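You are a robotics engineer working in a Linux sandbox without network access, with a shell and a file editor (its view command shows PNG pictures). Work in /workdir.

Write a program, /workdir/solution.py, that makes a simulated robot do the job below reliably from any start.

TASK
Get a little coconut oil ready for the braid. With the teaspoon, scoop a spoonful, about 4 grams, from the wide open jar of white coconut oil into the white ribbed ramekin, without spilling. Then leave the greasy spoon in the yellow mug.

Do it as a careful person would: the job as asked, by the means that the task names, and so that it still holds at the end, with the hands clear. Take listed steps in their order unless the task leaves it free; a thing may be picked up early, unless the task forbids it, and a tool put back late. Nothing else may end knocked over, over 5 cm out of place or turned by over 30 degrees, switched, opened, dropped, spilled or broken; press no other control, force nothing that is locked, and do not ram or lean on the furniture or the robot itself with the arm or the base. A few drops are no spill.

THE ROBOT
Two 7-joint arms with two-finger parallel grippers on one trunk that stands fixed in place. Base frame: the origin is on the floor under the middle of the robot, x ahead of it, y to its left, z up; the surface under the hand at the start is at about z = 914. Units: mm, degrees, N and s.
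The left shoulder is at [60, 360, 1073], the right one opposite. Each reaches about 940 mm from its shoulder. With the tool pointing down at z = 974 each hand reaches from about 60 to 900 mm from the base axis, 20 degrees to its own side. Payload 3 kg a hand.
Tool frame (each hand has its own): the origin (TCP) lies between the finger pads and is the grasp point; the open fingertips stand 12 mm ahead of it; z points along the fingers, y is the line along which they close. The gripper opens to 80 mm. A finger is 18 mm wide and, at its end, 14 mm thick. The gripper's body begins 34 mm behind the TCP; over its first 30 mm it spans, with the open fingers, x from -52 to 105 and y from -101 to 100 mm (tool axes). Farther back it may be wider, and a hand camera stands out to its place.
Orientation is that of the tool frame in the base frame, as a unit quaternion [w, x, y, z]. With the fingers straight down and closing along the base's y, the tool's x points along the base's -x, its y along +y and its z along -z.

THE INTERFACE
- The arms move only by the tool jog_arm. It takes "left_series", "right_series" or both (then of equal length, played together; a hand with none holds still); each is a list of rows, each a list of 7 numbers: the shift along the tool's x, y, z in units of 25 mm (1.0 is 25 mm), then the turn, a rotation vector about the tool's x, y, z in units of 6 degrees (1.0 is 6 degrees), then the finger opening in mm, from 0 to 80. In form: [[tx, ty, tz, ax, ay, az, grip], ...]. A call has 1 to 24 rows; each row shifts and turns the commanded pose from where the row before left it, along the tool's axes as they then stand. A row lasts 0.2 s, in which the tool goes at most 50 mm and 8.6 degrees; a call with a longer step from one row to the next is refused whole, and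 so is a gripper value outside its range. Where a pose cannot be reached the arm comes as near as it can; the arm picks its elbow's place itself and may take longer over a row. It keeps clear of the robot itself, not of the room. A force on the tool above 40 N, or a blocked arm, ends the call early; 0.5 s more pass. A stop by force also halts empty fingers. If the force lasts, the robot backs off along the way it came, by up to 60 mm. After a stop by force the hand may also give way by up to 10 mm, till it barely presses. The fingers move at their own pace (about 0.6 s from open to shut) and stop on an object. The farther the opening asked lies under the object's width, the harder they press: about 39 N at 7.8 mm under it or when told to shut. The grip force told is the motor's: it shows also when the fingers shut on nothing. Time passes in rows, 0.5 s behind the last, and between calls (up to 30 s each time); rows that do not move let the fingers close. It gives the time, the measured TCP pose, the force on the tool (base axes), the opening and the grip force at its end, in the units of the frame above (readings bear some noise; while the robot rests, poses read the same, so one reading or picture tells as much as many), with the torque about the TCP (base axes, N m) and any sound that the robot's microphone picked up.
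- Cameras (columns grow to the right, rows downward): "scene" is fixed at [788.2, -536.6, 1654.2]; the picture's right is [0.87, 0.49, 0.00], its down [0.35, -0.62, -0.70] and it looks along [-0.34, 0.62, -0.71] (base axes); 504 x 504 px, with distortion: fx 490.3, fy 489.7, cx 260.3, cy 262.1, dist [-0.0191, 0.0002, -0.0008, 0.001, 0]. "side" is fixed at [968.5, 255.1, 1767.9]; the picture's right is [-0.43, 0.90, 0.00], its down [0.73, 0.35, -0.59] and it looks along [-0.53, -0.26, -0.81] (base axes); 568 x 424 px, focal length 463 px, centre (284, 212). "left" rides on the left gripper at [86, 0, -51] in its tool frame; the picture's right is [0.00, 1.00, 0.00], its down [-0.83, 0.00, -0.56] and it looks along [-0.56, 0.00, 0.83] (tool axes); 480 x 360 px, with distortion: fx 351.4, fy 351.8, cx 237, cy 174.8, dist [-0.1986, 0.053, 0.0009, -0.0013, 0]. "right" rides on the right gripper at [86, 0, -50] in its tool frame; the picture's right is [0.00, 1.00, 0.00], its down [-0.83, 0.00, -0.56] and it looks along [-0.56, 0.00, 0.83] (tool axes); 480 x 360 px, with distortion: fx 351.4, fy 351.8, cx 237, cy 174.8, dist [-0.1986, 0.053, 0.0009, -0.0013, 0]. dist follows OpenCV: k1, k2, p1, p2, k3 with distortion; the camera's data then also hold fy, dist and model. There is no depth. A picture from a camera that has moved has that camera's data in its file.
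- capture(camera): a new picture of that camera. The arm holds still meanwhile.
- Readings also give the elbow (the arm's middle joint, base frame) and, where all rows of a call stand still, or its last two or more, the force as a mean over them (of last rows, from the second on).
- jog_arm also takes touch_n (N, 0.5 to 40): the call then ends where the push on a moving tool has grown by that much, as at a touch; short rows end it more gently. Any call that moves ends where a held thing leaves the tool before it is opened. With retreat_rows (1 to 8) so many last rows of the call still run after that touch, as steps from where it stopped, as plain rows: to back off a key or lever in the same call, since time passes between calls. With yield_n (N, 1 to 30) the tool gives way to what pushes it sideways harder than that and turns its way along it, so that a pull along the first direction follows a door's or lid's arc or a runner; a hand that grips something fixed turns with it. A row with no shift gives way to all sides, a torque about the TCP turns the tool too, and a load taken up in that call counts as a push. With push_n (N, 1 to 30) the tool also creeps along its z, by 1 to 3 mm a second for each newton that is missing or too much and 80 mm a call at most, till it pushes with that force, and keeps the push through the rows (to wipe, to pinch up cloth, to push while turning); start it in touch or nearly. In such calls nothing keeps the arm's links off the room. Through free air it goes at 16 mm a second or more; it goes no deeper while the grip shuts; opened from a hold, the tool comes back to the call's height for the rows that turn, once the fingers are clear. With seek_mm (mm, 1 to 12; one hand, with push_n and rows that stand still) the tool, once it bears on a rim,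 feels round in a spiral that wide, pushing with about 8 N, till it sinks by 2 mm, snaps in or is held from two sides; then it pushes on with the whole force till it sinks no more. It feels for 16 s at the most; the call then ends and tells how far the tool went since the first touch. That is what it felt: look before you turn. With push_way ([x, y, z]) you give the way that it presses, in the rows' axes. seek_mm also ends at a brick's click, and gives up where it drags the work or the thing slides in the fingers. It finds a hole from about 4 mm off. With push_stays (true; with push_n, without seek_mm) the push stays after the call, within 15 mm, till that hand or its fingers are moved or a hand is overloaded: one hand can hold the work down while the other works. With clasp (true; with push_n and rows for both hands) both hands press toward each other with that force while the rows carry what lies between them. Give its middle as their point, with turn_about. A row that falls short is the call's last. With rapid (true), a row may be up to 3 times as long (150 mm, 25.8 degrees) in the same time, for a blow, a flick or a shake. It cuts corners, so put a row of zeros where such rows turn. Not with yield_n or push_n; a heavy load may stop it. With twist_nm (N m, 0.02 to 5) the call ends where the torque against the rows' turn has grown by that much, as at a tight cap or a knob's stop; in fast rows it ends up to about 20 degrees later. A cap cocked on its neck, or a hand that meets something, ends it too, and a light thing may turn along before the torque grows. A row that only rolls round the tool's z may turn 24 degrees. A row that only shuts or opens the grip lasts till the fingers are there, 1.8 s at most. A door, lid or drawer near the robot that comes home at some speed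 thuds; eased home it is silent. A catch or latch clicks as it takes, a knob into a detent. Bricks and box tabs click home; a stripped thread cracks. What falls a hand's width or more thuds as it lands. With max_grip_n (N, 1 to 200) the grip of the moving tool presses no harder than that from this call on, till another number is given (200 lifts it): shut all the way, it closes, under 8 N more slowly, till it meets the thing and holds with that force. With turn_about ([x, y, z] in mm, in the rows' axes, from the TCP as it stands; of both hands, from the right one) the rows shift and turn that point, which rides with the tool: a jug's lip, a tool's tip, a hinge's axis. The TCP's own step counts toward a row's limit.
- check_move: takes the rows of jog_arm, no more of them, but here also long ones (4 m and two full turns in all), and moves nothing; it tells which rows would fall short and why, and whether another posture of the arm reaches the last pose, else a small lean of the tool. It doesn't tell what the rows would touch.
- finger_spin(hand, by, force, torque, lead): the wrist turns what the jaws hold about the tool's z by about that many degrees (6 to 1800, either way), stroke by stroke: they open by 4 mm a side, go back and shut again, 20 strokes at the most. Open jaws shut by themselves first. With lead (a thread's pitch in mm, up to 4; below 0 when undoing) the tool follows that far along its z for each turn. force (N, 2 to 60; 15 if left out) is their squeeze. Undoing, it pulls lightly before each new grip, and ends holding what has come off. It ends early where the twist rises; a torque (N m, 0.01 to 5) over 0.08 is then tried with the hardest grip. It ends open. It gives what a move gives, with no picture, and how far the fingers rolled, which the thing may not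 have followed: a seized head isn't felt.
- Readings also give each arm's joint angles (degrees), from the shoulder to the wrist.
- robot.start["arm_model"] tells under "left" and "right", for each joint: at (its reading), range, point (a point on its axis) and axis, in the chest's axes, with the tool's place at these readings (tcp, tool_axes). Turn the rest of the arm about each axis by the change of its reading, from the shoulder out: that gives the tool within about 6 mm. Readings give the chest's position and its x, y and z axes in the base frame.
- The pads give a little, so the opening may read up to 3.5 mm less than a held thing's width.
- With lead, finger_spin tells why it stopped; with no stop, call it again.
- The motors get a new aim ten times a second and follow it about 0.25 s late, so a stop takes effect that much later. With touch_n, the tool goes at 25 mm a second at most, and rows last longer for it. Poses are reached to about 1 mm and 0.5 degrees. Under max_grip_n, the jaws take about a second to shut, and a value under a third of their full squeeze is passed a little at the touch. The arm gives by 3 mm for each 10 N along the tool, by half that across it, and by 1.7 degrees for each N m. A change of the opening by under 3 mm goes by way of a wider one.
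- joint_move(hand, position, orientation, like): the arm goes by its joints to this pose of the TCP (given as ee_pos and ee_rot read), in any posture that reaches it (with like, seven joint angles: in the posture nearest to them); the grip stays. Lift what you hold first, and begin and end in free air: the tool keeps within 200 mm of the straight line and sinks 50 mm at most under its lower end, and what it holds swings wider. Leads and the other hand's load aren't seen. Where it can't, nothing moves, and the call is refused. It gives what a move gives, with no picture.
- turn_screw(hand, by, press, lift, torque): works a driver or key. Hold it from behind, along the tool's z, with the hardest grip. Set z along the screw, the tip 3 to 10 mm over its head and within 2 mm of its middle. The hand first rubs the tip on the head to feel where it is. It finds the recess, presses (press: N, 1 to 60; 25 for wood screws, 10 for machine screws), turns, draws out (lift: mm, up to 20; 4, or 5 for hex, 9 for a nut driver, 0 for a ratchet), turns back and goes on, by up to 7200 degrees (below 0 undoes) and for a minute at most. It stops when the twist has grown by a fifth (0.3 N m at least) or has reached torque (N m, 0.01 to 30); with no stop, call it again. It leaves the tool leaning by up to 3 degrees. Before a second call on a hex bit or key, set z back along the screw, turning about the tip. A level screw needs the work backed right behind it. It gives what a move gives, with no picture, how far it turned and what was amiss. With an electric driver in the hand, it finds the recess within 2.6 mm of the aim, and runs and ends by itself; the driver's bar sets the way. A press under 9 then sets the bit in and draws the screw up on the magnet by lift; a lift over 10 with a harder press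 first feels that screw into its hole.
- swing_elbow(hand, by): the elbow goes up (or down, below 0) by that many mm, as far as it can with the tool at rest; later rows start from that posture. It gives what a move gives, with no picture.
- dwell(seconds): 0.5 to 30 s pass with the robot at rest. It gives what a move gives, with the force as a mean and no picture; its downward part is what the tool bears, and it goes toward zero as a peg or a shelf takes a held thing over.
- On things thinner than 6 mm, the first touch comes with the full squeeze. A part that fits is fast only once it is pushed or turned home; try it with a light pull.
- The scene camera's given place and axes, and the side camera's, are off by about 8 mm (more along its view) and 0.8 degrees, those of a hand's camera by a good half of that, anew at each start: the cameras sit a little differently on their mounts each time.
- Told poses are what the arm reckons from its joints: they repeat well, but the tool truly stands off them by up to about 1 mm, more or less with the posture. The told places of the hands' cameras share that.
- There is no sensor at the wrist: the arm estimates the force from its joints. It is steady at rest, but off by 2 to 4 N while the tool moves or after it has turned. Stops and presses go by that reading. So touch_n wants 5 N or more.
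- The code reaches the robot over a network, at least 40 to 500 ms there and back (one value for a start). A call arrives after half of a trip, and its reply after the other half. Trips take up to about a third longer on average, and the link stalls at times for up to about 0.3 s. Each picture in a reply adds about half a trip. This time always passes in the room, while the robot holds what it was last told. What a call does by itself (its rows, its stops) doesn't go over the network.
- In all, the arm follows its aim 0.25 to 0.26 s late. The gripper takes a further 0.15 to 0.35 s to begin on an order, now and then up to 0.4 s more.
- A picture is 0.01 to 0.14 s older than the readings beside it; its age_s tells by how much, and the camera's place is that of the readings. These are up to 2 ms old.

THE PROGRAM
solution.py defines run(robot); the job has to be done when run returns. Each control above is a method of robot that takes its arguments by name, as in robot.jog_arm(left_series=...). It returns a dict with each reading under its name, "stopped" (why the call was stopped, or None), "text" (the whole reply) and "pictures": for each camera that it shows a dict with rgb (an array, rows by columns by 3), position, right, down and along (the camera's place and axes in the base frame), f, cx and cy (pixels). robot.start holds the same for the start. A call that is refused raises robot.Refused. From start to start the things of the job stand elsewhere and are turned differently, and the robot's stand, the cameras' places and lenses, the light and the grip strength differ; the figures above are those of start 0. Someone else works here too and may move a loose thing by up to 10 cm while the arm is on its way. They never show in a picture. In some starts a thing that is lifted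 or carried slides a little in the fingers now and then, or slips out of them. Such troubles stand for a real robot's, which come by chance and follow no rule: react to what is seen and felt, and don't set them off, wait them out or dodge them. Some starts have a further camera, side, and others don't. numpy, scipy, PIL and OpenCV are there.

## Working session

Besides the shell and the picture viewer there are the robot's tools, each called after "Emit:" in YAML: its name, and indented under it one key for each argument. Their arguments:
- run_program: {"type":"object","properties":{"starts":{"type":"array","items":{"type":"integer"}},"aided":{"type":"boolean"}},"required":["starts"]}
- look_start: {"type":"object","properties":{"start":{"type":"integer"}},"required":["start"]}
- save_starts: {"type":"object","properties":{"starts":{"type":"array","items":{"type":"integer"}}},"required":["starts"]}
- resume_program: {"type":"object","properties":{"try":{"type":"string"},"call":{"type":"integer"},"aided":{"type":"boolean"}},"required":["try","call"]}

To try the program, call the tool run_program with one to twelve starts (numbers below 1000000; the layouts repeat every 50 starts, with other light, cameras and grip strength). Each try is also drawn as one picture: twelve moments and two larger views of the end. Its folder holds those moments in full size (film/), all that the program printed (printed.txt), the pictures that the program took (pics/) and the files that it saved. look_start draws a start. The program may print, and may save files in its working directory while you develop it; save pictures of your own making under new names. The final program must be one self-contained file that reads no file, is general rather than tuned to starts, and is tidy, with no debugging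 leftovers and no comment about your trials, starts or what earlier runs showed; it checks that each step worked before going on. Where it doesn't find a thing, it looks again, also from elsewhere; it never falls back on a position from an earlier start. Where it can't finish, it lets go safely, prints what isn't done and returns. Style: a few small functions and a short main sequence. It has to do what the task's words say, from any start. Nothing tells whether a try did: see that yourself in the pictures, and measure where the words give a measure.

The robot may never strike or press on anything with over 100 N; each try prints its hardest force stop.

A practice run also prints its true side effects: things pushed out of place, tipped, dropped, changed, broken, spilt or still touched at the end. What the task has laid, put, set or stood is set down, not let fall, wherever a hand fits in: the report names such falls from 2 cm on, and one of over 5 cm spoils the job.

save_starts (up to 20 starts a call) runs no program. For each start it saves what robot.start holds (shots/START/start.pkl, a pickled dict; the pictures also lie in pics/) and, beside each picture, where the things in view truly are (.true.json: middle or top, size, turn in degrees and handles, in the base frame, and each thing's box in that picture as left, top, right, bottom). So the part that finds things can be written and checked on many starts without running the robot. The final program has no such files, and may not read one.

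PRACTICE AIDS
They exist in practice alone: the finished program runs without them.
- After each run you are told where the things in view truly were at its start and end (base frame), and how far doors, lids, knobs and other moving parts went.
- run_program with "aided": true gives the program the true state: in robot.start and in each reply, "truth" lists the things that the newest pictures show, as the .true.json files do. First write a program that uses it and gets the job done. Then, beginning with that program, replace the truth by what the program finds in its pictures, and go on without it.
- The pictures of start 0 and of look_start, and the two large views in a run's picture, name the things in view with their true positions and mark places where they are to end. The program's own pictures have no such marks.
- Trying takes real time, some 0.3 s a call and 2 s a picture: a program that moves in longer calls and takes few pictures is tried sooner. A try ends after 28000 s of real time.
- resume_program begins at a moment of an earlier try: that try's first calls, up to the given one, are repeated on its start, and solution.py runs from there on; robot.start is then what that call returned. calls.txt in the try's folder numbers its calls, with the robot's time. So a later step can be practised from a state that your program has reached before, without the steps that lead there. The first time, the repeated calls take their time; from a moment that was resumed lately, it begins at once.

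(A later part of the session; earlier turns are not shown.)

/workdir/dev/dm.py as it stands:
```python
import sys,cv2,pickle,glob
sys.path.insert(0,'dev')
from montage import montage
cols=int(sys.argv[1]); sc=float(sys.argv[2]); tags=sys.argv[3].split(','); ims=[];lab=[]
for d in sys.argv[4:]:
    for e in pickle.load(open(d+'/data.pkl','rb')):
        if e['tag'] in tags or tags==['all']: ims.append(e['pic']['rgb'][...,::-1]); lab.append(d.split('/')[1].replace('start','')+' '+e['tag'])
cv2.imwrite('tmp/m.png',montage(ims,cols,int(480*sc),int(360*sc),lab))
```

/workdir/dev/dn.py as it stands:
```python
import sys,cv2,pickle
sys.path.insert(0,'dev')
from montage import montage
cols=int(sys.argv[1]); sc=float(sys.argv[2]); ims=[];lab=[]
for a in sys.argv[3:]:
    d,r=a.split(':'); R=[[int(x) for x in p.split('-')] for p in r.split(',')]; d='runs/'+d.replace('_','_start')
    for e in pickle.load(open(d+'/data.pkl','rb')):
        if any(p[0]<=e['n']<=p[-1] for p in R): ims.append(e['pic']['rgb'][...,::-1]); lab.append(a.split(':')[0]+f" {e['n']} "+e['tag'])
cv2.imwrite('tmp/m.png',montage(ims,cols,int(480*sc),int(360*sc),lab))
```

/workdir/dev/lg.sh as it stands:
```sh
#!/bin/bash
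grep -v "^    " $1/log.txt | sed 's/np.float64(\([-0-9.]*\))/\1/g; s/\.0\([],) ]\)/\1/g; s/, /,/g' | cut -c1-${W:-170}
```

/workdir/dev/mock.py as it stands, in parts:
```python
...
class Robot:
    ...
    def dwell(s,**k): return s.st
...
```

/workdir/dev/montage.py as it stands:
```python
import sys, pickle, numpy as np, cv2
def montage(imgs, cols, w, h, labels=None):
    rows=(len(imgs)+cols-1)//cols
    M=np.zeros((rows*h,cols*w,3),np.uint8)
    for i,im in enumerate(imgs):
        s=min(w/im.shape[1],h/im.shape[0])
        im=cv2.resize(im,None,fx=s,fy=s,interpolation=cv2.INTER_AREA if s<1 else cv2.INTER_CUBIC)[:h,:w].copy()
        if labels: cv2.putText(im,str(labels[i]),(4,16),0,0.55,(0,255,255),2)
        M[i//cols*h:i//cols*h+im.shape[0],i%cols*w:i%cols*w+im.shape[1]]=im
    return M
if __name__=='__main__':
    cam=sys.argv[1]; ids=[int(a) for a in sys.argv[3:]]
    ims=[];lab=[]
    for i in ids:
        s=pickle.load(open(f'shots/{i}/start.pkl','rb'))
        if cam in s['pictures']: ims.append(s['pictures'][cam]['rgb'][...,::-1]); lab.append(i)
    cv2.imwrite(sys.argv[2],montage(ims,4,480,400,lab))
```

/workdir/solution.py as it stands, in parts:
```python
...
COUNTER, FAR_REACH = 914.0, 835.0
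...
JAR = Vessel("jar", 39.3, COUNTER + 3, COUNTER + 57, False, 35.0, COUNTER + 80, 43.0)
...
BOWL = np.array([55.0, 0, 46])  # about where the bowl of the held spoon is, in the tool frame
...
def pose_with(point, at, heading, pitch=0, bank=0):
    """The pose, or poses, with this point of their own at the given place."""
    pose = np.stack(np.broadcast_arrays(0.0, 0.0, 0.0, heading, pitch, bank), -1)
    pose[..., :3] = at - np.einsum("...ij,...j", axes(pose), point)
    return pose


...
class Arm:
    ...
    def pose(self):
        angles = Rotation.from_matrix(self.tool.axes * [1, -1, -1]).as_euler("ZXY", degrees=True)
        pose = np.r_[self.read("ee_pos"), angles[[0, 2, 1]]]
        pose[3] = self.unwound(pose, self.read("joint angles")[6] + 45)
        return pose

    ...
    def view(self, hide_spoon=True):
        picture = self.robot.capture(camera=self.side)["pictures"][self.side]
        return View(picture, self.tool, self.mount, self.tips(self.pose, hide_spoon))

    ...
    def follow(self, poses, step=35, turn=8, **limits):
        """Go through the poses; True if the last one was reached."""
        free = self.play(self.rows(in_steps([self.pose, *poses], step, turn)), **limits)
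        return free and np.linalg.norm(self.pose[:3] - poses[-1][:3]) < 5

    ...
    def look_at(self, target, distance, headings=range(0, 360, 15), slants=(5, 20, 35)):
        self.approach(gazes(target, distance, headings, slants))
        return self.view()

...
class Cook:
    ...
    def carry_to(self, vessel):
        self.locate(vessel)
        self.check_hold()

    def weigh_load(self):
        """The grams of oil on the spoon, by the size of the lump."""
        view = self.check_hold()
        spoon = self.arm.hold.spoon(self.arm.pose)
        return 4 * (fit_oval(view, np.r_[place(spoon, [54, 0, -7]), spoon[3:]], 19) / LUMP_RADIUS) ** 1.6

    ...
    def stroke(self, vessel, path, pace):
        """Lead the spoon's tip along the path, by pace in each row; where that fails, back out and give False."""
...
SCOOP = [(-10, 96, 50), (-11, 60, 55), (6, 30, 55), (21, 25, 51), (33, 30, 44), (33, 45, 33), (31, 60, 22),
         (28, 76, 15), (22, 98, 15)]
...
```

Emit:
run_program:
  starts: [65,16,17,18]
  aided: true

```text
start 65: the program ran to its end; ended at 159 s after 81 calls; force stops 0; side effects: none; picture: runs/030_start65/film.png
truly, at the start (base frame, mm): teaspoon middle [471.0, 77.0, 921.0], turned 100.0 degrees; coconut oil jar middle [640.0, -60.0, 954.0], turned 22.0 degrees; oil dish middle [660.0, -215.0, 937.0], turned -82.0 degrees; mug middle [515.0, -194.0, 961.0], turned -88.0 degrees; popcorn key middle [495.0, -448.0, 1092.0], slid to -0.0 (shut 0.0, open 2.0); potato key middle [474.0, -448.0, 1092.0], slid to -0.0 (shut 0.0, open 2.0); pizza key middle [453.0, -448.0, 1092.0], slid to -0.0 (shut 0.0, open 2.0); drink key middle [495.0, -448.0, 1078.0], slid to -0.0 (shut 0.0, open 2.0); plate key middle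 [474.0, -448.0, 1078.0], slid to -0.0 (shut 0.0, open 2.0); veg key middle [453.0, -448.0, 1078.0], slid to -0.0 (shut 0.0, open 2.0); reheat key middle [495.0, -448.0, 1064.0], slid to -0.0 (shut 0.0, open 2.0); soften key middle [474.0, -448.0, 1064.0], slid to -0.0 (shut 0.0, open 2.0); melt key middle [453.0, -448.0, 1064.0], slid to -0.0 (shut 0.0, open 2.0); ten second key middle [495.0, -448.0, 1050.0], slid to -0.0 (shut 0.0, open 2.0); thirty second key middle [474.0, -448.0, 1050.0], slid to -0.0 (shut 0.0, open 2.0); one minute key middle [453.0, -448.0, 1050.0], slid to -0.0 (shut 0.0, open 2.0)
truly, at the end (base frame, mm): teaspoon middle [525.0, -181.0, 980.0], turned 148.0 degrees; coconut oil jar middle [640.0, -60.0, 954.0], turned 22.0 degrees; oil dish middle [660.0, -215.0, 937.0], turned -82.0 degrees; mug middle [514.0, -194.0, 961.0], turned -89.0 degrees; pizza key middle [453.0, -448.0, 1092.0], slid to -0.0 (shut 0.0, open 2.0); potato key middle [474.0, -448.0, 1092.0], slid to -0.0 (shut 0.0, open 2.0); veg key middle [453.0, -448.0, 1078.0], slid to -0.0 (shut 0.0, open 2.0); plate key middle [474.0, -448.0, 1078.0], slid to -0.0 (shut 0.0, open 2.0); popcorn key middle [495.0, -448.0, 1092.0], slid to -0.0 (shut 0.0, open 2.0); melt key middle [453.0, -448.0, 1064.0], slid to -0.0 (shut 0.0, open 2.0); drink key middle [495.0, -448.0, 1078.0], slid to -0.0 (shut 0.0, open 2.0); soften key middle [474.0, -448.0, 1064.0], slid to -0.0 (shut 0.0, open 2.0); one minute key middle [453.0, -448.0, 1050.0], slid to -0.0 (shut 0.0, open 2.0); reheat key middle [495.0, -448.0, 1064.0], slid to -0.0 (shut 0.0, open 2.0); thirty second key middle [474.0, -448.0, 1050.0], slid to -0.0 (shut 0.0, open 2.0); three key middle [452.0, -448.0, 1030.0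], slid to -0.0 (shut 0.0, open 2.0)
truly, parts that move: popcorn key slides from 0 (shut) to 2 (open) mm: -0 at the start, -0 to -0 on the way, -0 at the end; potato key slides from 0 (shut) to 2 (open) mm: -0 at the start, -0 to -0 on the way, -0 at the end; pizza key slides from 0 (shut) to 2 (open) mm: -0 at the start, -0 to -0 on the way, -0 at the end; drink key slides from 0 (shut) to 2 (open) mm: -0 at the start, -0 to -0 on the way, -0 at the end; plate key slides from 0 (shut) to 2 (open) mm: -0 at the start, -0 to -0 on the way, -0 at the end; veg key slides from 0 (shut) to 2 (open) mm: -0 at the start, -0 to -0 on the way, -0 at the end; reheat key slides from 0 (shut) to 2 (open) mm: -0 at the start, -0 to -0 on the way, -0 at the end; soften key slides from 0 (shut) to 2 (open) mm: -0 at the start, -0 to -0 on the way, -0 at the end
About 4.2 g of oil are in the ramekin.
The spoon is in the mug.

start 16: the program ran to its end; ended at 206 s after 113 calls; force stops 0; side effects: none; picture: runs/030_start16/film.png
truly, at the start (base frame, mm): teaspoon middle [622.0, 435.0, 921.0], turned -68.0 degrees; coconut oil jar middle [570.0, -207.0, 954.0], turned 179.0 degrees; oil dish middle [649.0, -24.0, 937.0], turned -37.0 degrees; mug middle [746.0, -265.0, 961.0], turned -76.0 degrees; popcorn key middle [545.0, -398.0, 1092.0], slid to -0.0 (shut 0.0, open 2.0); potato key middle [524.0, -398.0, 1092.0], slid to -0.0 (shut 0.0, open 2.0); pizza key middle [503.0, -398.0, 1092.0], slid to -0.0 (shut 0.0, open 2.0); drink key middle [545.0, -398.0, 1078.0], slid to -0.0 (shut 0.0, open 2.0); plate key middle [524.0, -398.0, 1078.0], slid to -0.0 (shut 0.0, open 2.0); veg key middle [503.0, -398.0, 1078.0], slid to -0.0 (shut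 0.0, open 2.0); reheat key middle [545.0, -398.0, 1064.0], slid to -0.0 (shut 0.0, open 2.0); soften key middle [524.0, -398.0, 1064.0], slid to -0.0 (shut 0.0, open 2.0); melt key middle [502.0, -398.0, 1064.0], slid to -0.0 (shut 0.0, open 2.0); ten second key middle [545.0, -398.0, 1050.0], slid to -0.0 (shut 0.0, open 2.0); thirty second key middle [524.0, -398.0, 1050.0], slid to -0.0 (shut 0.0, open 2.0); one minute key middle [502.0, -398.0, 1050.0], slid to -0.0 (shut 0.0, open 2.0)
truly, at the end (base frame, mm): teaspoon middle [750.0, -256.0, 980.0], turned 130.0 degrees; coconut oil jar middle [570.0, -207.0, 954.0], turned 179.0 degrees; oil dish middle [649.0, -24.0, 937.0], turned -37.0 degrees; mug middle [746.0, -265.0, 961.0], turned -76.0 degrees; pizza key middle [503.0, -398.0, 1092.0], slid to -0.0 (shut 0.0, open 2.0); door release button middle [523.0, -396.0, 956.0], slid to -0.0 (shut 0.0, open 5.0); microwave middle [709.0, -569.0, 1049.0], turned 180.0 degrees
truly, parts that move: popcorn key slides from 0 (shut) to 2 (open) mm: -0 at the start, -0 to -0 on the way, -0 at the end; potato key slides from 0 (shut) to 2 (open) mm: -0 at the start, -0 to -0 on the way, -0 at the end; pizza key slides from 0 (shut) to 2 (open) mm: -0 at the start, -0 to -0 on the way, -0 at the end; drink key slides from 0 (shut) to 2 (open) mm: -0 at the start, -0 to -0 on the way, -0 at the end; plate key slides from 0 (shut) to 2 (open) mm: -0 at the start, -0 to -0 on the way, -0 at the end; veg key slides from 0 (shut) to 2 (open) mm: -0 at the start, -0 to -0 on the way, -0 at the end; reheat key slides from 0 (shut) to 2 (open) mm: -0 at the start, -0 to -0 on the way, -0 at the end; soften key slides from 0 (shut) to 2 (open) mm: -0 at the start, -0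 to -0 on the way, -0 at the end
About 4.9 g of oil are in the ramekin.
Not done: the spoon in the mug (the mug is not to be seen).

start 17: the program ran to its end; ended at 235 s after 117 calls; force stops 0; side effects: none; picture: runs/030_start17/film.png
truly, at the start (base frame, mm): teaspoon middle [559.0, 113.0, 921.0], turned 143.0 degrees; coconut oil jar middle [517.0, -37.0, 954.0], turned 46.0 degrees; oil dish middle [778.0, -56.0, 937.0], turned -126.0 degrees; mug middle [817.0, -269.0, 961.0], turned 137.0 degrees; pizza key middle [553.0, -398.0, 1092.0], slid to -0.0 (shut 0.0, open 2.0); potato key middle [574.0, -398.0, 1092.0], slid to -0.0 (shut 0.0, open 2.0); veg key middle [553.0, -398.0, 1078.0], slid to -0.0 (shut 0.0, open 2.0); popcorn key middle [595.0, -398.0, 1092.0], slid to -0.0 (shut 0.0, open 2.0); plate key middle [574.0, -398.0, 1078.0], slid to -0.0 (shut 0.0, open 2.0); melt key middle [553.0, -398.0, 1064.0], slid to -0.0 (shut 0.0, open 2.0); drink key middle [595.0, -398.0, 1078.0], slid to -0.0 (shut 0.0, open 2.0); soften key middle [574.0, -398.0, 1064.0], slid to -0.0 (shut 0.0, open 2.0); one minute key middle [553.0, -398.0, 1050.0], slid to -0.0 (shut 0.0, open 2.0); reheat key middle [595.0, -398.0, 1064.0], slid to -0.0 (shut 0.0, open 2.0); thirty second key middle [574.0, -398.0, 1050.0], slid to -0.0 (shut 0.0, open 2.0); ten second key middle [595.0, -398.0, 1050.0], slid to -0.0 (shut 0.0, open 2.0)
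truly, at the end (base frame, mm): teaspoon middle [842.0, -288.0, 981.0], turned 149.0 degrees; coconut oil jar middle [517.0, -37.0, 954.0], turned 46.0 degrees; oil dish middle [778.0, -56.0, 937.0], turned -126.0 degrees; mug middle [817.0, -269.0, 961.0], turned 138.0 degrees; pizza key middle [553.0, -398.0, 1092.0], slid to -0.0 (shut 0.0, open 2.0); veg key middle [553.0, -398.0, 1078.0], slid to -0.0 (shut 0.0, open 2.0); potato key middle [574.0, -398.0, 1092.0], slid to -0.0 (shut 0.0, open 2.0); melt key middle [553.0, -398.0, 1064.0], slid to -0.0 (shut 0.0, open 2.0); plate key middle [574.0, -398.0, 1078.0], slid to -0.0 (shut 0.0, open 2.0); one minute key middle [553.0, -398.0, 1050.0], slid to -0.0 (shut 0.0, open 2.0); popcorn key middle [595.0, -398.0, 1092.0], slid to -0.0 (shut 0.0, open 2.0); soften key middle [574.0, -398.0, 1064.0], slid to -0.0 (shut 0.0, open 2.0); drink key middle [595.0, -398.0, 1078.0], slid to -0.0 (shut 0.0, open 2.0); thirty second key middle [574.0, -398.0, 1050.0], slid to -0.0 (shut 0.0, open 2.0); three key middle [552.0, -398.0, 1030.0], slid to -0.0 (shut 0.0, open 2.0); reheat key middle [595.0, -398.0, 1064.0], slid to -0.0 (shut 0.0, open 2.0)
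truly, parts that move: pizza key slides from 0 (shut) to 2 (open) mm: -0 at the start, -0 to -0 on the way, -0 at the end; potato key slides from 0 (shut) to 2 (open) mm: -0 at the start, -0 to -0 on the way, -0 at the end; veg key slides from 0 (shut) to 2 (open) mm: -0 at the start, -0 to -0 on the way, -0 at the end; popcorn key slides from 0 (shut) to 2 (open) mm: -0 at the start, -0 to -0 on the way, -0 at the end; plate key slides from 0 (shut) to 2 (open) mm: -0 at the start, -0 to -0 on the way, -0 at the end; melt key slides from 0 (shut) to 2 (open) mm: -0 at the start, -0 to -0 on the way, -0 at the end; drink key slides from 0 (shut) to 2 (open) mm: -0 at the start, -0 to -0 on the way, -0 at the end; soften key slides from 0 (shut) to 2 (open) mm: -0 at the start, -0 to -0 on the way, -0 at the end
About 3.4 g of oil are in the ramekin.
The spoon is in the mug.

start 18: the program ran to its end; ended at 170 s after 75 calls; force stops 0; side effects: none; picture: runs/030_start18/film.png
truly, at the start (base frame, mm): teaspoon middle [560.0, 379.0, 921.0], turned 62.0 degrees; coconut oil jar middle [541.0, -70.0, 954.0], turned -61.0 degrees; oil dish middle [778.0, -130.0, 937.0], turned 34.0 degrees; mug middle [657.0, -273.0, 961.0], turned 144.0 degrees; reheat key middle [545.0, -398.0, 1064.0], slid to -0.0 (shut 0.0, open 2.0); thirty second key middle [524.0, -398.0, 1050.0], slid to -0.0 (shut 0.0, open 2.0); ten second key middle [545.0, -398.0, 1050.0], slid to -0.0 (shut 0.0, open 2.0); three key middle [502.0, -398.0, 1030.0], slid to -0.0 (shut 0.0, open 2.0); two key middle [524.0, -398.0, 1030.0], slid to -0.0 (shut 0.0, open 2.0); one key middle [545.0, -398.0, 1030.0], slid to -0.0 (shut 0.0, open 2.0); six key middle [502.0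, -398.0, 1016.0], slid to -0.0 (shut 0.0, open 2.0); five key middle [523.0, -398.0, 1016.0], slid to -0.0 (shut 0.0, open 2.0); four key middle [545.0, -398.0, 1016.0], slid to -0.0 (shut 0.0, open 2.0); nine key middle [502.0, -398.0, 1000.0], slid to -0.0 (shut 0.0, open 2.0); eight key middle [523.0, -398.0, 1000.0], slid to -0.0 (shut 0.0, open 2.0); seven key middle [544.0, -398.0, 1000.0], slid to -0.0 (shut 0.0, open 2.0)
truly, at the end (base frame, mm): teaspoon middle [680.0, -295.0, 981.0], turned 129.0 degrees; coconut oil jar middle [541.0, -70.0, 954.0], turned -61.0 degrees; oil dish middle [778.0, -130.0, 937.0], turned 34.0 degrees; mug middle [657.0, -273.0, 961.0], turned 144.0 degrees; door release button middle [524.0, -396.0, 956.0], slid to -0.0 (shut 0.0, open 5.0); microwave middle [709.0, -569.0, 1049.0], turned -180.0 degrees
truly, parts that move: reheat key slides from 0 (shut) to 2 (open) mm: -0 at the start, -0 to -0 on the way, -0 at the end; thirty second key slides from 0 (shut) to 2 (open) mm: -0 at the start, -0 to -0 on the way, -0 at the end; ten second key slides from 0 (shut) to 2 (open) mm: -0 at the start, -0 to -0 on the way, -0 at the end; three key slides from 0 (shut) to 2 (open) mm: -0 at the start, -0 to -0 on the way, -0 at the end; two key slides from 0 (shut) to 2 (open) mm: -0 at the start, -0 to -0 on the way, -0 at the end; one key slides from 0 (shut) to 2 (open) mm: -0 at the start, -0 to -0 on the way, -0 at the end; six key slides from 0 (shut) to 2 (open) mm: -0 at the start, -0 to -0 on the way, -0 at the end; five key slides from 0 (shut) to 2 (open) mm: -0 at the start, -0 to -0 on the way, -0 at the end
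About 3.4 g of oil are in the ramekin.
The spoon is in the mug.
```

```bash
cd /workdir; dev/lg.sh runs/030_start16 | tail -62; python dev/dn.py 5 0.7 030_16:72-115
```

```text
 spoon (0.83,[620.3,434.2,914,292.5,0,0],None) mid [620.3,434.2,921] true [622,435,921] yaw -68 tilt 0
> serve_oil call 20
> grasp left [24] call 21
 chose left (-12,7.86,35,180) effort 0.0
 refit 0.92 [621.5,436.9,914,-68.1,0,0] true [622,435,921] yaw -68 tilt 0
 refit 0.83 [621.5,436.8,914,-68,0,0] true [622,435,921] yaw -68 tilt 0
> lay_down right call 29
 chose left [540,120,914,300,0,0] effort 0.0
> grasp right [24] call 36
 chose right (-12,7.86,35,0) effort 0.0
 refit 0.92 [542,116.6,914,299.8,0,0] true [541,119,921] yaw -60 tilt 0
 refit 0.94 [541.2,117.5,914,299.8,0,0] true [541,119,921] yaw -60 tilt 0
> scoop 4 call 44
> locate jar call 44
 vessel jar [568.5,-205] match 0.57 err [-1.5,2]
> check_hold call 48
 hold (-13.16,7.86,34.31) match 0.69 mid [556.4,-190.3,1055.6] [300,5.5,-0.2] true [555,-188,1056] yaw -60 tilt 6
 chose right (300,0) effort 0.0
> check_hold call 54
 hold (-12.83,7.86,31.69) match 0.74 mid [545.2,-164.9,1029.3] [300.1,12.4,0.2] true [544,-163,1030] yaw -60 tilt 12
 lump 8.25 ([1.2,0.5,8.8,7.8],0.68)
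> locate jar call 55
 vessel jar [566.3,-209.5] match 0.61 err [-3.7,-2.5]
> check_hold call 58
 hold (-13.05,7.86,29.88) match 0.7 mid [558.7,-187.9,1058.4] [300.2,1,0.2] true [557,-185,1059] yaw -60 tilt 2
 chose right (300,0) effort 0.0
> check_hold call 64
 hold (-12.53,7.86,29.82) match 0.62 mid [542.7,-170.2,1027.6] [299.7,15.3,-0.1] true [542,-169,1029] yaw -61 tilt 15
 lump 12.4 ([1.1,1.2,13.6,11.3],0.59)
> locate jar call 65
 vessel jar [567.8,-205.5] match 0.59 err [-2.2,1.5]
> check_hold call 68
 hold (-13.28,7.86,28.44) match 0.68 mid [556.5,-192.6,1058.9] [299.9,-0.6,-0.2] true [555,-190,1060] yaw -60 tilt 1
 chose right (300,0) effort 0.0
> check_hold call 74
 hold (-12.19,7.86,25.13) match 0.76 mid [543.6,-165.3,1028.5] [299.8,11.9,-0.2] true [543,-164,1030] yaw -60 tilt 12
 lump 9.99 ([2.6,1.4,11,9.1],0.69)
> wipe call 75
> locate ramekin call 75
 vessel ramekin [650,-26.8] match 1.02 err [1,-2.8]
> check_hold call 78
 hold (-12.49,7.86,23.63) match 0.72 mid [636.2,-7,1025.1] [300.1,-5.4,-0] true [635,-5,1026] yaw -60 tilt 4
 chose right (300,0) effort 32.89
> check_hold call 83
 hold (-12.19,7.86,18.57) match 0.76 mid [629.1,9.7,1002.7] [300.1,14.9,-0.1] true [628,11,1005] yaw -60 tilt 17
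 lump 0 ([-5.8,2.1,9.3,6.8],0.15)
> weigh_served call 84
 lump 14.09 ([-0.2,7,13.6,14.6],0.63)
> stow_spoon call 88
> locate mug call 88
 vessel mug [652.8,-238.8] match 0.21 err [-88.8,8.3]
 vessel mug [682.2,-194.8] match 0.16 err [-59.3,52.3]
 vessel mug [682.5,-193.2] match 0.14 err [-59,53.8]
 vessel mug [641.3,-241.5] match 0.15 err [-100.3,5.5]
 vessel mug [640.8,-245] match 0.13 err [-100.8,2]
> let_go call 103
> locate mug call 103
 vessel mug [741,-247.5] match 0.33 err [-0.5,-0.5]
> check_hold call 106
 hold (-12.56,7.86,18.38) match 0.78 mid [724.9,-230.7,1075.3] [299.8,-10.3,0.2] true [724,-228,1077] yaw -60 tilt 9
 chose right (130,0) effort 111.25
END 205.9 true [750,-256,980] yaw 130 tilt 58
```

View /workdir/tmp/m.png

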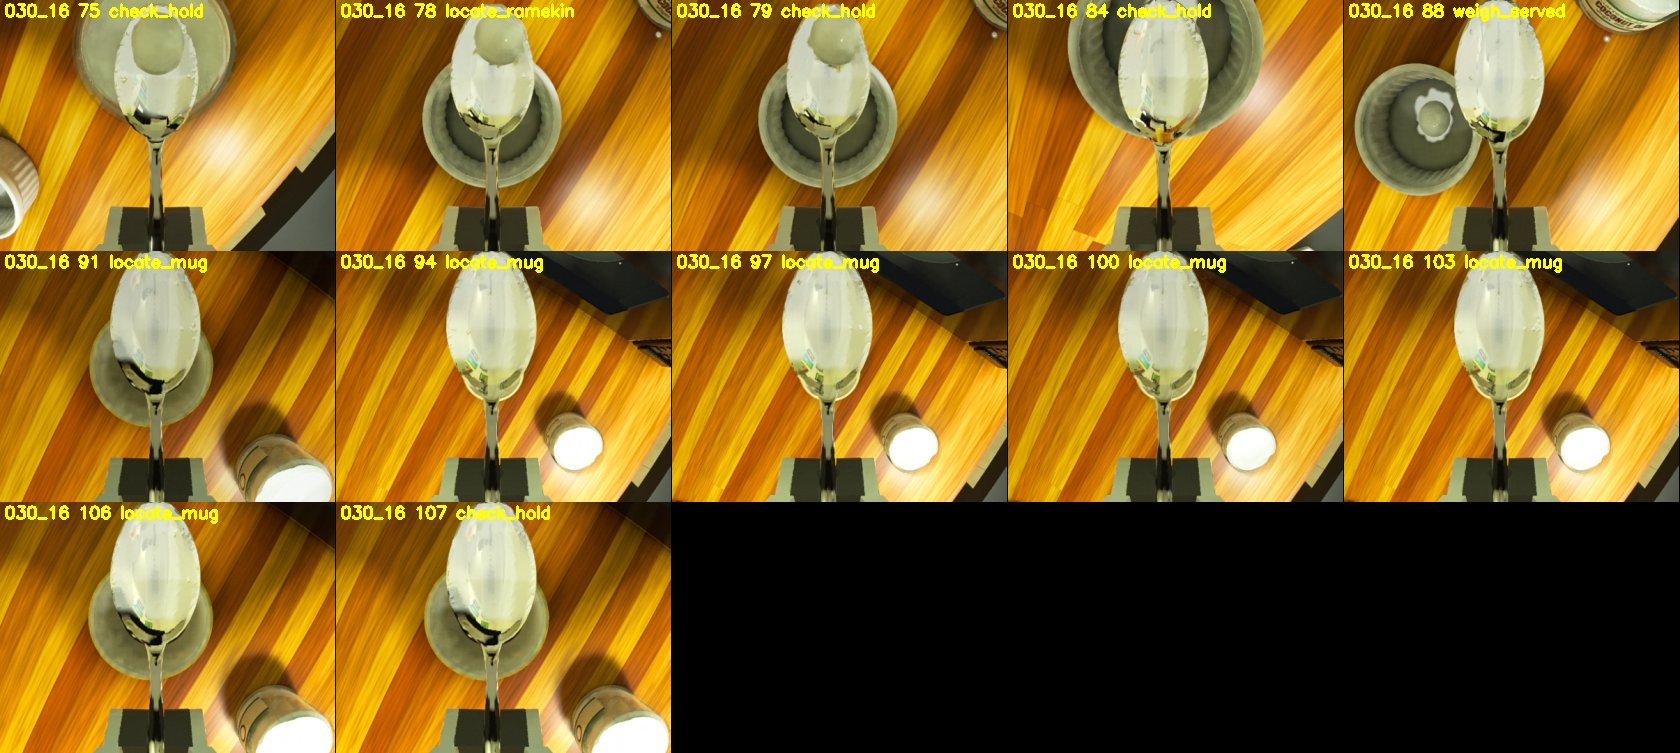

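```bash
cd /workdir && for k in 65 17 18; do echo == $k; dev/lg.sh runs/030_start$k | grep -E "lump|hold \(|vessel|STOP|SOUND|MOVED|chose|propped|find|press|check [0-9]" | cut -c1-70; done; python dev/dm.py 5 0.7 weigh_served,stow_spoon,locate_ramekin runs/030_start65 runs/030_start17 runs/030_start18
```

```text
== 65
 vessel jar [638.3,-61] match 0.84 err [-1.7,-1]
 vessel ramekin [658,-214.5] match 0.96 err [-2,0.5]
 vessel mug [512.2,-175.5] match 0.7 err [-2.1,0]
 chose right (-12,7.86,35,0) effort 68.77
 vessel jar [640,-58.8] match 0.74 err [0,1.2]
 hold (-9.6,7.86,37.5) match 0.8 mid [649.3,-82.2,1056.7] [119.9,8.5,0
 chose right (140,0) effort 0.94
 hold (-4.65,7.86,37.31) match 0.51 mid [678.6,-92.3,1028.8] [140,15.1
 lump 9.12 ([2.3,0,10,8.3],0.66)
 vessel jar [640,-59.8] match 0.69 err [0,0.2]
 hold (-5.81,7.86,35.75) match 0.69 mid [659.6,-78.4,1057] [135.1,6.8,
 chose right (150,0) effort 0.0
 hold (-3.19,7.86,39.19) match 0.59 mid [683,-84.6,1027.7] [150.4,18.4
 lump 10.26 ([2.3,0.2,10.7,9.8],0.65)
 vessel ramekin [659.5,-214.7] match 1.04 err [-0.5,0.3]
 hold (0.11,7.86,40.81) match 0.6 mid [686.6,-231.7,1021.3] [149.8,11.
 chose right (120,0) effort 85.45
 hold (0.52,7.86,35.94) match 0.65 mid [681.3,-251.3,1001.8] [120.2,15
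 lump 0 ([-0.6,0.5,17.4,12.5],0.12)
 lump 13.23 ([-2.3,-4.4,12.5,14],0.61)
 vessel mug [515,-174.2] match 0.46 err [0.6,1.3]
 hold (3.49,7.86,38.56) match 0.67 mid [530.5,-207.6,1071.4] [119.8,9.
 chose right (150,0) effort 57.33
 vessel mug [512.7,-175] match 0.96 err [-1,0.5]
 propped (0.62,[530.3,-184.6,981.1,147.6,49.5,0],'mug') mid [525.8,-18
 vessel ramekin [659.5,-214.7] match 1.07 err [-0.5,0.3]
== 17
 vessel jar [517.5,-37.7] match 0.86 err [0.5,-0.7]
 vessel ramekin [777.3,-54.5] match 0.77 err [-0.7,1.5]
 vessel mug [828.8,-279] match 0.44 err [-1.8,2.6]
 chose right (-12,7.86,35,180) effort 0.0
 chose right [540,160,914,150,0,0] effort 0.0
 chose right (-12,7.86,35,0) effort 18.81
 vessel jar [516.5,-37] match 0.78 err [-0.5,0]
 hold (-12.41,7.86,35.94) match 0.7 mid [535.6,-47.6,1057.3] [149.5,7,
 chose right (150,0) effort 3.06
 hold (-12.19,7.86,36.06) match 0.52 mid [556.7,-59.9,1027.8] [150.2,1
 lump 9.61 ([2.8,0.7,10.3,9],0.68)
 vessel jar [517.3,-37.2] match 0.8 err [0.3,-0.2]
 hold (-12.23,7.86,35.25) match 0.73 mid [534.8,-47.3,1057.4] [149.6,6
 chose right (150,0) effort 4.23
 hold (-11.36,7.86,38) match 0.54 mid [558.7,-61,1027.6] [149.9,17.8,-
 lump 9.32 ([2,-0.4,10,8.7],0.69)
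 vessel jar [517,-37.7] match 0.79 err [0,-0.7]
 hold (-11.06,7.86,36.88) match 0.68 mid [536.4,-47.4,1056.8] [150,7.8
 chose right (150,0) effort 1.43
 hold (-7.69,7.86,36.44) match 0.53 mid [560.5,-62.2,1028.7] [149.9,14
 lump 8.22 ([4.4,-0.2,8.6,7.8],0.69)
 vessel jar [517.5,-37.5] match 0.77 err [0.5,-0.5]
 hold (-7.73,7.86,34.94) match 0.74 mid [538.5,-50.8,1057] [150.5,6,0.
 chose right (150,0) effort 5.74
 hold (-7.65,7.86,35.31) match 0.6 mid [557.5,-61,1029.1] [150.1,14.9,
 lump 10.58 ([2.1,-0.4,11.1,10.1],0.64)
 vessel ramekin [778.3,-55.8] match 1 err [0.3,0.2]
 hold (-5.14,7.86,36.94) match 0.76 mid [757,-35,1022.2] [314.9,7.8,-0
 chose right (300,0) effort 95.96
 hold (-2.06,7.86,36) match 0.77 mid [756.6,-16.3,1003.2] [299.9,19.2,
 lump 0 ([-0.5,4.2,9.8,9.2],0.27)
 lump 12.23 ([-4.4,-8,12.1,12.4],0.61)
 vessel mug [830,-281.3] match 0.4 err [-0.5,0.4]
 hold (-0.26,7.86,37.62) match 0.7 mid [813.4,-250.6,1070] [300.1,8.6,
 chose right (150,0) effort 46.46
 vessel mug [830,-281] match 0.87 err [-0.7,0.4]
 propped (0.56,[849.1,-292.8,978.9,150.2,55.5,0],'mug') mid [844.1,-28
 vessel ramekin [778.5,-57] match 1.03 err [0.5,-1]
== 18
 vessel jar [539.5,-69] match 0.8 err [-1.5,1]
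 vessel ramekin [772.7,-129.8] match 0.71 err [-5.3,0.2]
 vessel mug [665.5,-282] match 0.64 err [-6.5,1.9]
 chose right (-12,7.86,35,0) effort 123.45
 vessel jar [543.7,-72] match 0.57 err [2.7,-2]
 hold (-13.16,7.86,33.5) match 0.67 mid [524.3,-59,1057.1] [330.1,4.3,
 chose right (330,0) effort 0.0
 hold (-13.31,7.86,36.88) match 0.67 mid [502.8,-48.6,1026.8] [329.7,1
 lump 10.85 ([1.4,0.4,12,9.8],0.66)
 vessel ramekin [778.7,-131] match 0.99 err [0.7,-1]
 hold (-6.67,7.86,43) match 0.7 mid [749.3,-117.5,1022.3] [329.9,14.1,
 chose right (290,0) effort 33.04
 hold (-4.76,7.86,39.19) match 0.68 mid [763.7,-90.8,1002] [290.2,16.1
 lump 0 ([-3.1,5.1,7.4,9.2],0.24)
 lump 12.15 ([-0.2,3.2,12,12.3],0.59)
 vessel mug [671.3,-284.8] match 0.46 err [-0.7,-0.9]
 hold (-4.8,7.86,41.06) match 0.61 mid [658.3,-254.3,1071.9] [284.8,12
 chose right (130,0) effort 42.06
 vessel mug [669.3,-284.5] match 0.85 err [-2.7,-0.6]
 propped (0.55,[684.5,-302.5,980.5,131.6,55,0],'mug') mid [680.7,-298.
 vessel ramekin [778.2,-131.7] match 1 err [0.2,-1.7]
```

View /workdir/tmp/m.png

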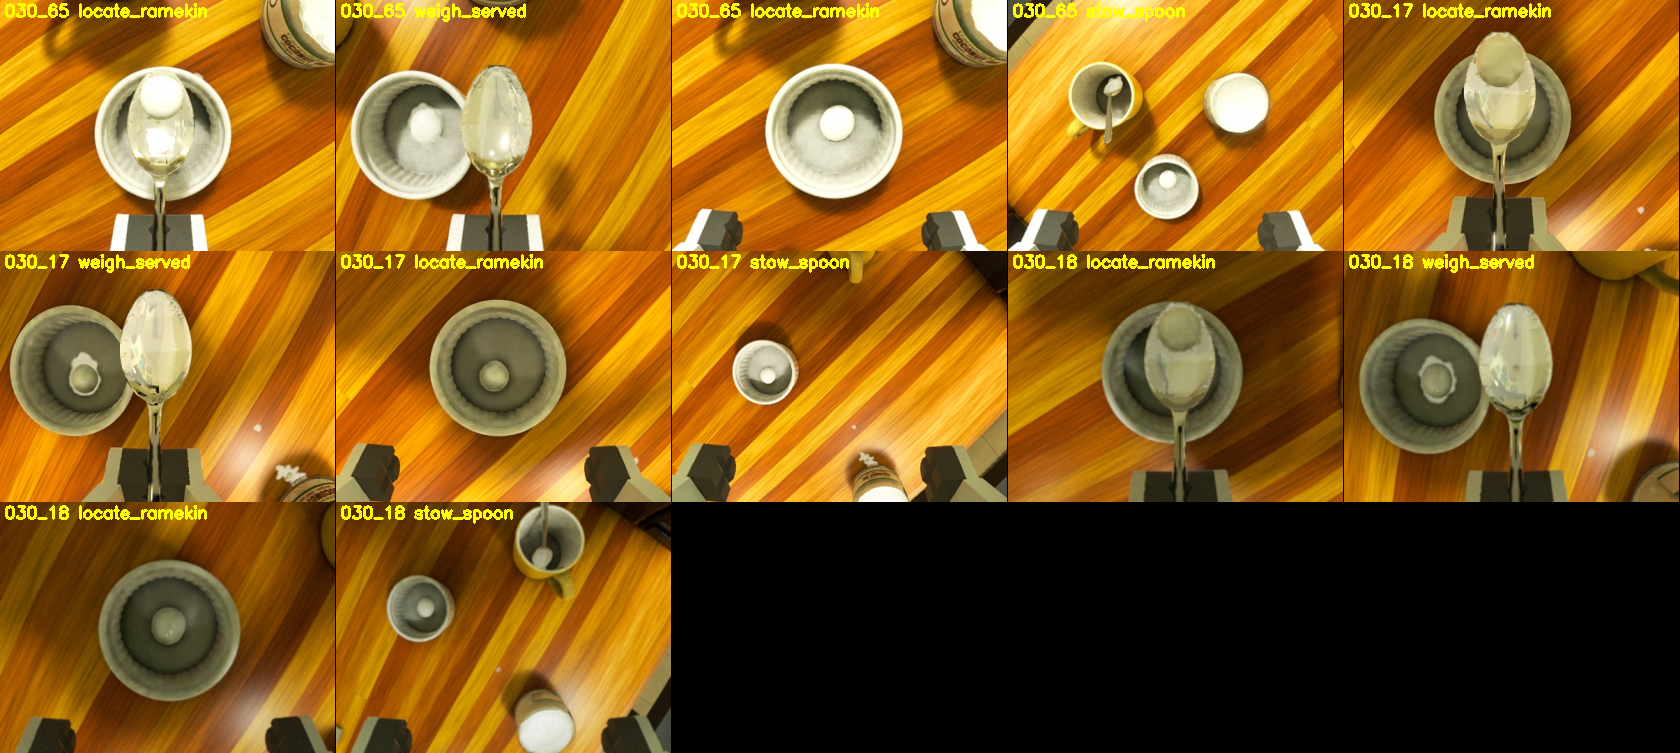

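```bash
cd /workdir && cat > dev/e13.py <<'E'
def scoop(cook, wanted):
    cook.carry_to(JAR); cook.stroke(JAR, SCOOP, 4.3); cook.weigh_load()
def wipe(cook):
    arm=cook.arm; h=arm.pose[3]; p0=arm.pose[4]
    def at(x,y,dh=0,p=p0): return pose_with(BOWL,[x,y,1030],h+dh,p)
    def shot(n): TAG.append(n); arm.view(); TAG.pop()
    arm.follow([at(640,10)],step=11); shot('a0')
    for y in (35,60,85):
        arm.robot.dwell(seconds=8); arm.follow([at(640,y)],step=5); shot('dwell')
    arm.follow([at(640,85,40)],turn=2); arm.follow([at(610,85,40)],step=5); shot('slowturn')
    arm.follow([at(610,85,120)],turn=8); arm.follow([at(580,85,120)],step=5); shot('fastturn')
    arm.follow([at(580,85,40)],turn=8); arm.follow([at(550,85,40)],step=5); shot('fastturn2')
    arm.follow([at(550,200,40)],step=35); shot('fastmove')
    arm.follow([at(520,200,40,-40)],step=5); arm.robot.dwell(seconds=5); shot('tiltback')
    arm.follow([at(520,50,40,-40)],step=35); shot('fastmove2')
    arm.follow([at(520,50,120,-40)],turn=8); shot('fastturn3')
    TAG.append('end')
    arm.look_at([590,230,COUNTER],380,(180,))
    raise SystemExit
_r0=run
def run(robot):
    try: _r0(robot)
    except SystemExit: pass
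E
cat src/*.py dev/e13.py dev/dbg1.py > solution.py
```

```text
(no output)
```

Emit:
run_program:
  starts: [15,115]
  aided: true

```text
start 15: the program ran to its end; ended at 165 s after 83 calls; force stops 0; side effects: spilled 4 ml or g; spoon is still touched; something was spilt; picture: runs/031_start15/film.png
truly, at the start (base frame, mm): teaspoon middle [471.0, 77.0, 921.0], turned 100.0 degrees; coconut oil jar middle [640.0, -60.0, 954.0], turned 22.0 degrees; oil dish middle [660.0, -215.0, 937.0], turned -82.0 degrees; mug middle [515.0, -194.0, 961.0], turned -88.0 degrees; popcorn key middle [495.0, -448.0, 1092.0], slid to -0.0 (shut 0.0, open 2.0); potato key middle [474.0, -448.0, 1092.0], slid to -0.0 (shut 0.0, open 2.0); drink key middle [495.0, -448.0, 1078.0], slid to -0.0 (shut 0.0, open 2.0); pizza key middle [453.0, -448.0, 1092.0], slid to -0.0 (shut 0.0, open 2.0); plate key middle [474.0, -448.0, 1078.0], slid to -0.0 (shut 0.0, open 2.0); reheat key middle [495.0, -448.0, 1064.0], slid to -0.0 (shut 0.0, open 2.0); veg key middle [453.0, -448.0, 1078.0], slid to -0.0 (shut 0.0, open 2.0); soften key middle [474.0, -448.0, 1064.0], slid to -0.0 (shut 0.0, open 2.0); ten second key middle [495.0, -448.0, 1050.0], slid to -0.0 (shut 0.0, open 2.0); melt key middle [453.0, -448.0, 1064.0], slid to -0.0 (shut 0.0, open 2.0); thirty second key middle [474.0, -448.0, 1050.0], slid to -0.0 (shut 0.0, open 2.0); one minute key middle [453.0, -448.0, 1050.0], slid to -0.0 (shut 0.0, open 2.0)
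truly, at the end (base frame, mm): teaspoon middle [450.0, 230.0, 1159.0], turned 180.0 degrees; coconut oil jar middle [640.0, -60.0, 954.0], turned 22.0 degrees; oil dish middle [660.0, -215.0, 937.0], turned -82.0 degrees; mug middle [515.0, -194.0, 961.0], turned -88.0 degrees; coconut oil lid middle [810.0, 350.0, 920.0], turned -180.0 degrees
truly, parts that move: popcorn key slides from 0 (shut) to 2 (open) mm: -0 at the start, -0 to -0 on the way, -0 at the end; potato key slides from 0 (shut) to 2 (open) mm: -0 at the start, -0 to -0 on the way, -0 at the end; drink key slides from 0 (shut) to 2 (open) mm: -0 at the start, -0 to -0 on the way, -0 at the end; pizza key slides from 0 (shut) to 2 (open) mm: -0 at the start, -0 to -0 on the way, -0 at the end; plate key slides from 0 (shut) to 2 (open) mm: -0 at the start, -0 to -0 on the way, -0 at the end; reheat key slides from 0 (shut) to 2 (open) mm: -0 at the start, -0 to -0 on the way, -0 at the end; veg key slides from 0 (shut) to 2 (open) mm: -0 at the start, -0 to -0 on the way, -0 at the end; soften key slides from 0 (shut) to 2 (open) mm: -0 at the start, -0 to -0 on the way, -0 at the end

start 115: the program ran to its end; ended at 174 s after 84 calls; force stops 0; side effects: spilled 4 ml or g; spoon is still touched; something was spilt; picture: runs/031_start115/film.png
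truly, at the start (base frame, mm): teaspoon middle [471.0, 77.0, 921.0], turned 100.0 degrees; coconut oil jar middle [640.0, -60.0, 954.0], turned 22.0 degrees; oil dish middle [660.0, -215.0, 937.0], turned -82.0 degrees; mug middle [515.0, -194.0, 961.0], turned -88.0 degrees; popcorn key middle [495.0, -448.0, 1092.0], slid to -0.0 (shut 0.0, open 2.0); potato key middle [474.0, -448.0, 1092.0], slid to -0.0 (shut 0.0, open 2.0); drink key middle [495.0, -448.0, 1078.0], slid to -0.0 (shut 0.0, open 2.0); plate key middle [474.0, -448.0, 1078.0], slid to -0.0 (shut 0.0, open 2.0); pizza key middle [453.0, -448.0, 1092.0], slid to -0.0 (shut 0.0, open 2.0); reheat key middle [495.0, -448.0, 1064.0], slid to -0.0 (shut 0.0, open 2.0); veg key middle [453.0, -448.0, 1078.0], slid to -0.0 (shut 0.0, open 2.0); soften key middle [474.0, -448.0, 1064.0], slid to -0.0 (shut 0.0, open 2.0); ten second key middle [495.0, -448.0, 1050.0], slid to -0.0 (shut 0.0, open 2.0); melt key middle [453.0, -448.0, 1064.0], slid to -0.0 (shut 0.0, open 2.0); thirty second key middle [474.0, -448.0, 1050.0], slid to -0.0 (shut 0.0, open 2.0); one minute key middle [453.0, -448.0, 1050.0], slid to -0.0 (shut 0.0, open 2.0)
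truly, at the end (base frame, mm): teaspoon middle [449.0, 228.0, 1160.0], turned -177.0 degrees; coconut oil jar middle [640.0, -60.0, 954.0], turned 22.0 degrees; oil dish middle [660.0, -215.0, 937.0], turned -82.0 degrees; mug middle [515.0, -194.0, 961.0], turned -88.0 degrees
truly, parts that move: popcorn key slides from 0 (shut) to 2 (open) mm: -0 at the start, -0 to -0 on the way, -0 at the end; potato key slides from 0 (shut) to 2 (open) mm: -0 at the start, -0 to -0 on the way, -0 at the end; drink key slides from 0 (shut) to 2 (open) mm: -0 at the start, -0 to -0 on the way, -0 at the end; plate key slides from 0 (shut) to 2 (open) mm: -0 at the start, -0 to -0 on the way, -0 at the end; pizza key slides from 0 (shut) to 2 (open) mm: -0 at the start, -0 to -0 on the way, -0 at the end; reheat key slides from 0 (shut) to 2 (open) mm: -0 at the start, -0 to -0 on the way, -0 at the end; veg key slides from 0 (shut) to 2 (open) mm: -0 at the start, -0 to -0 on the way, -0 at the end; soften key slides from 0 (shut) to 2 (open) mm: -0 at the start, -0 to -0 on the way, -0 at the end
```

```bash
cd /workdir; python dev/dn.py 6 0.6 031_15:38-90 031_115:38-90; grep -h lump runs/031*/log.txt
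```

```text
 lump 9.8 ([6.6, -1.7, 11.0, 8.8], 0.62)
 lump 11.0 ([1.5, -0.8, 11.6, 10.4], 0.62)
```

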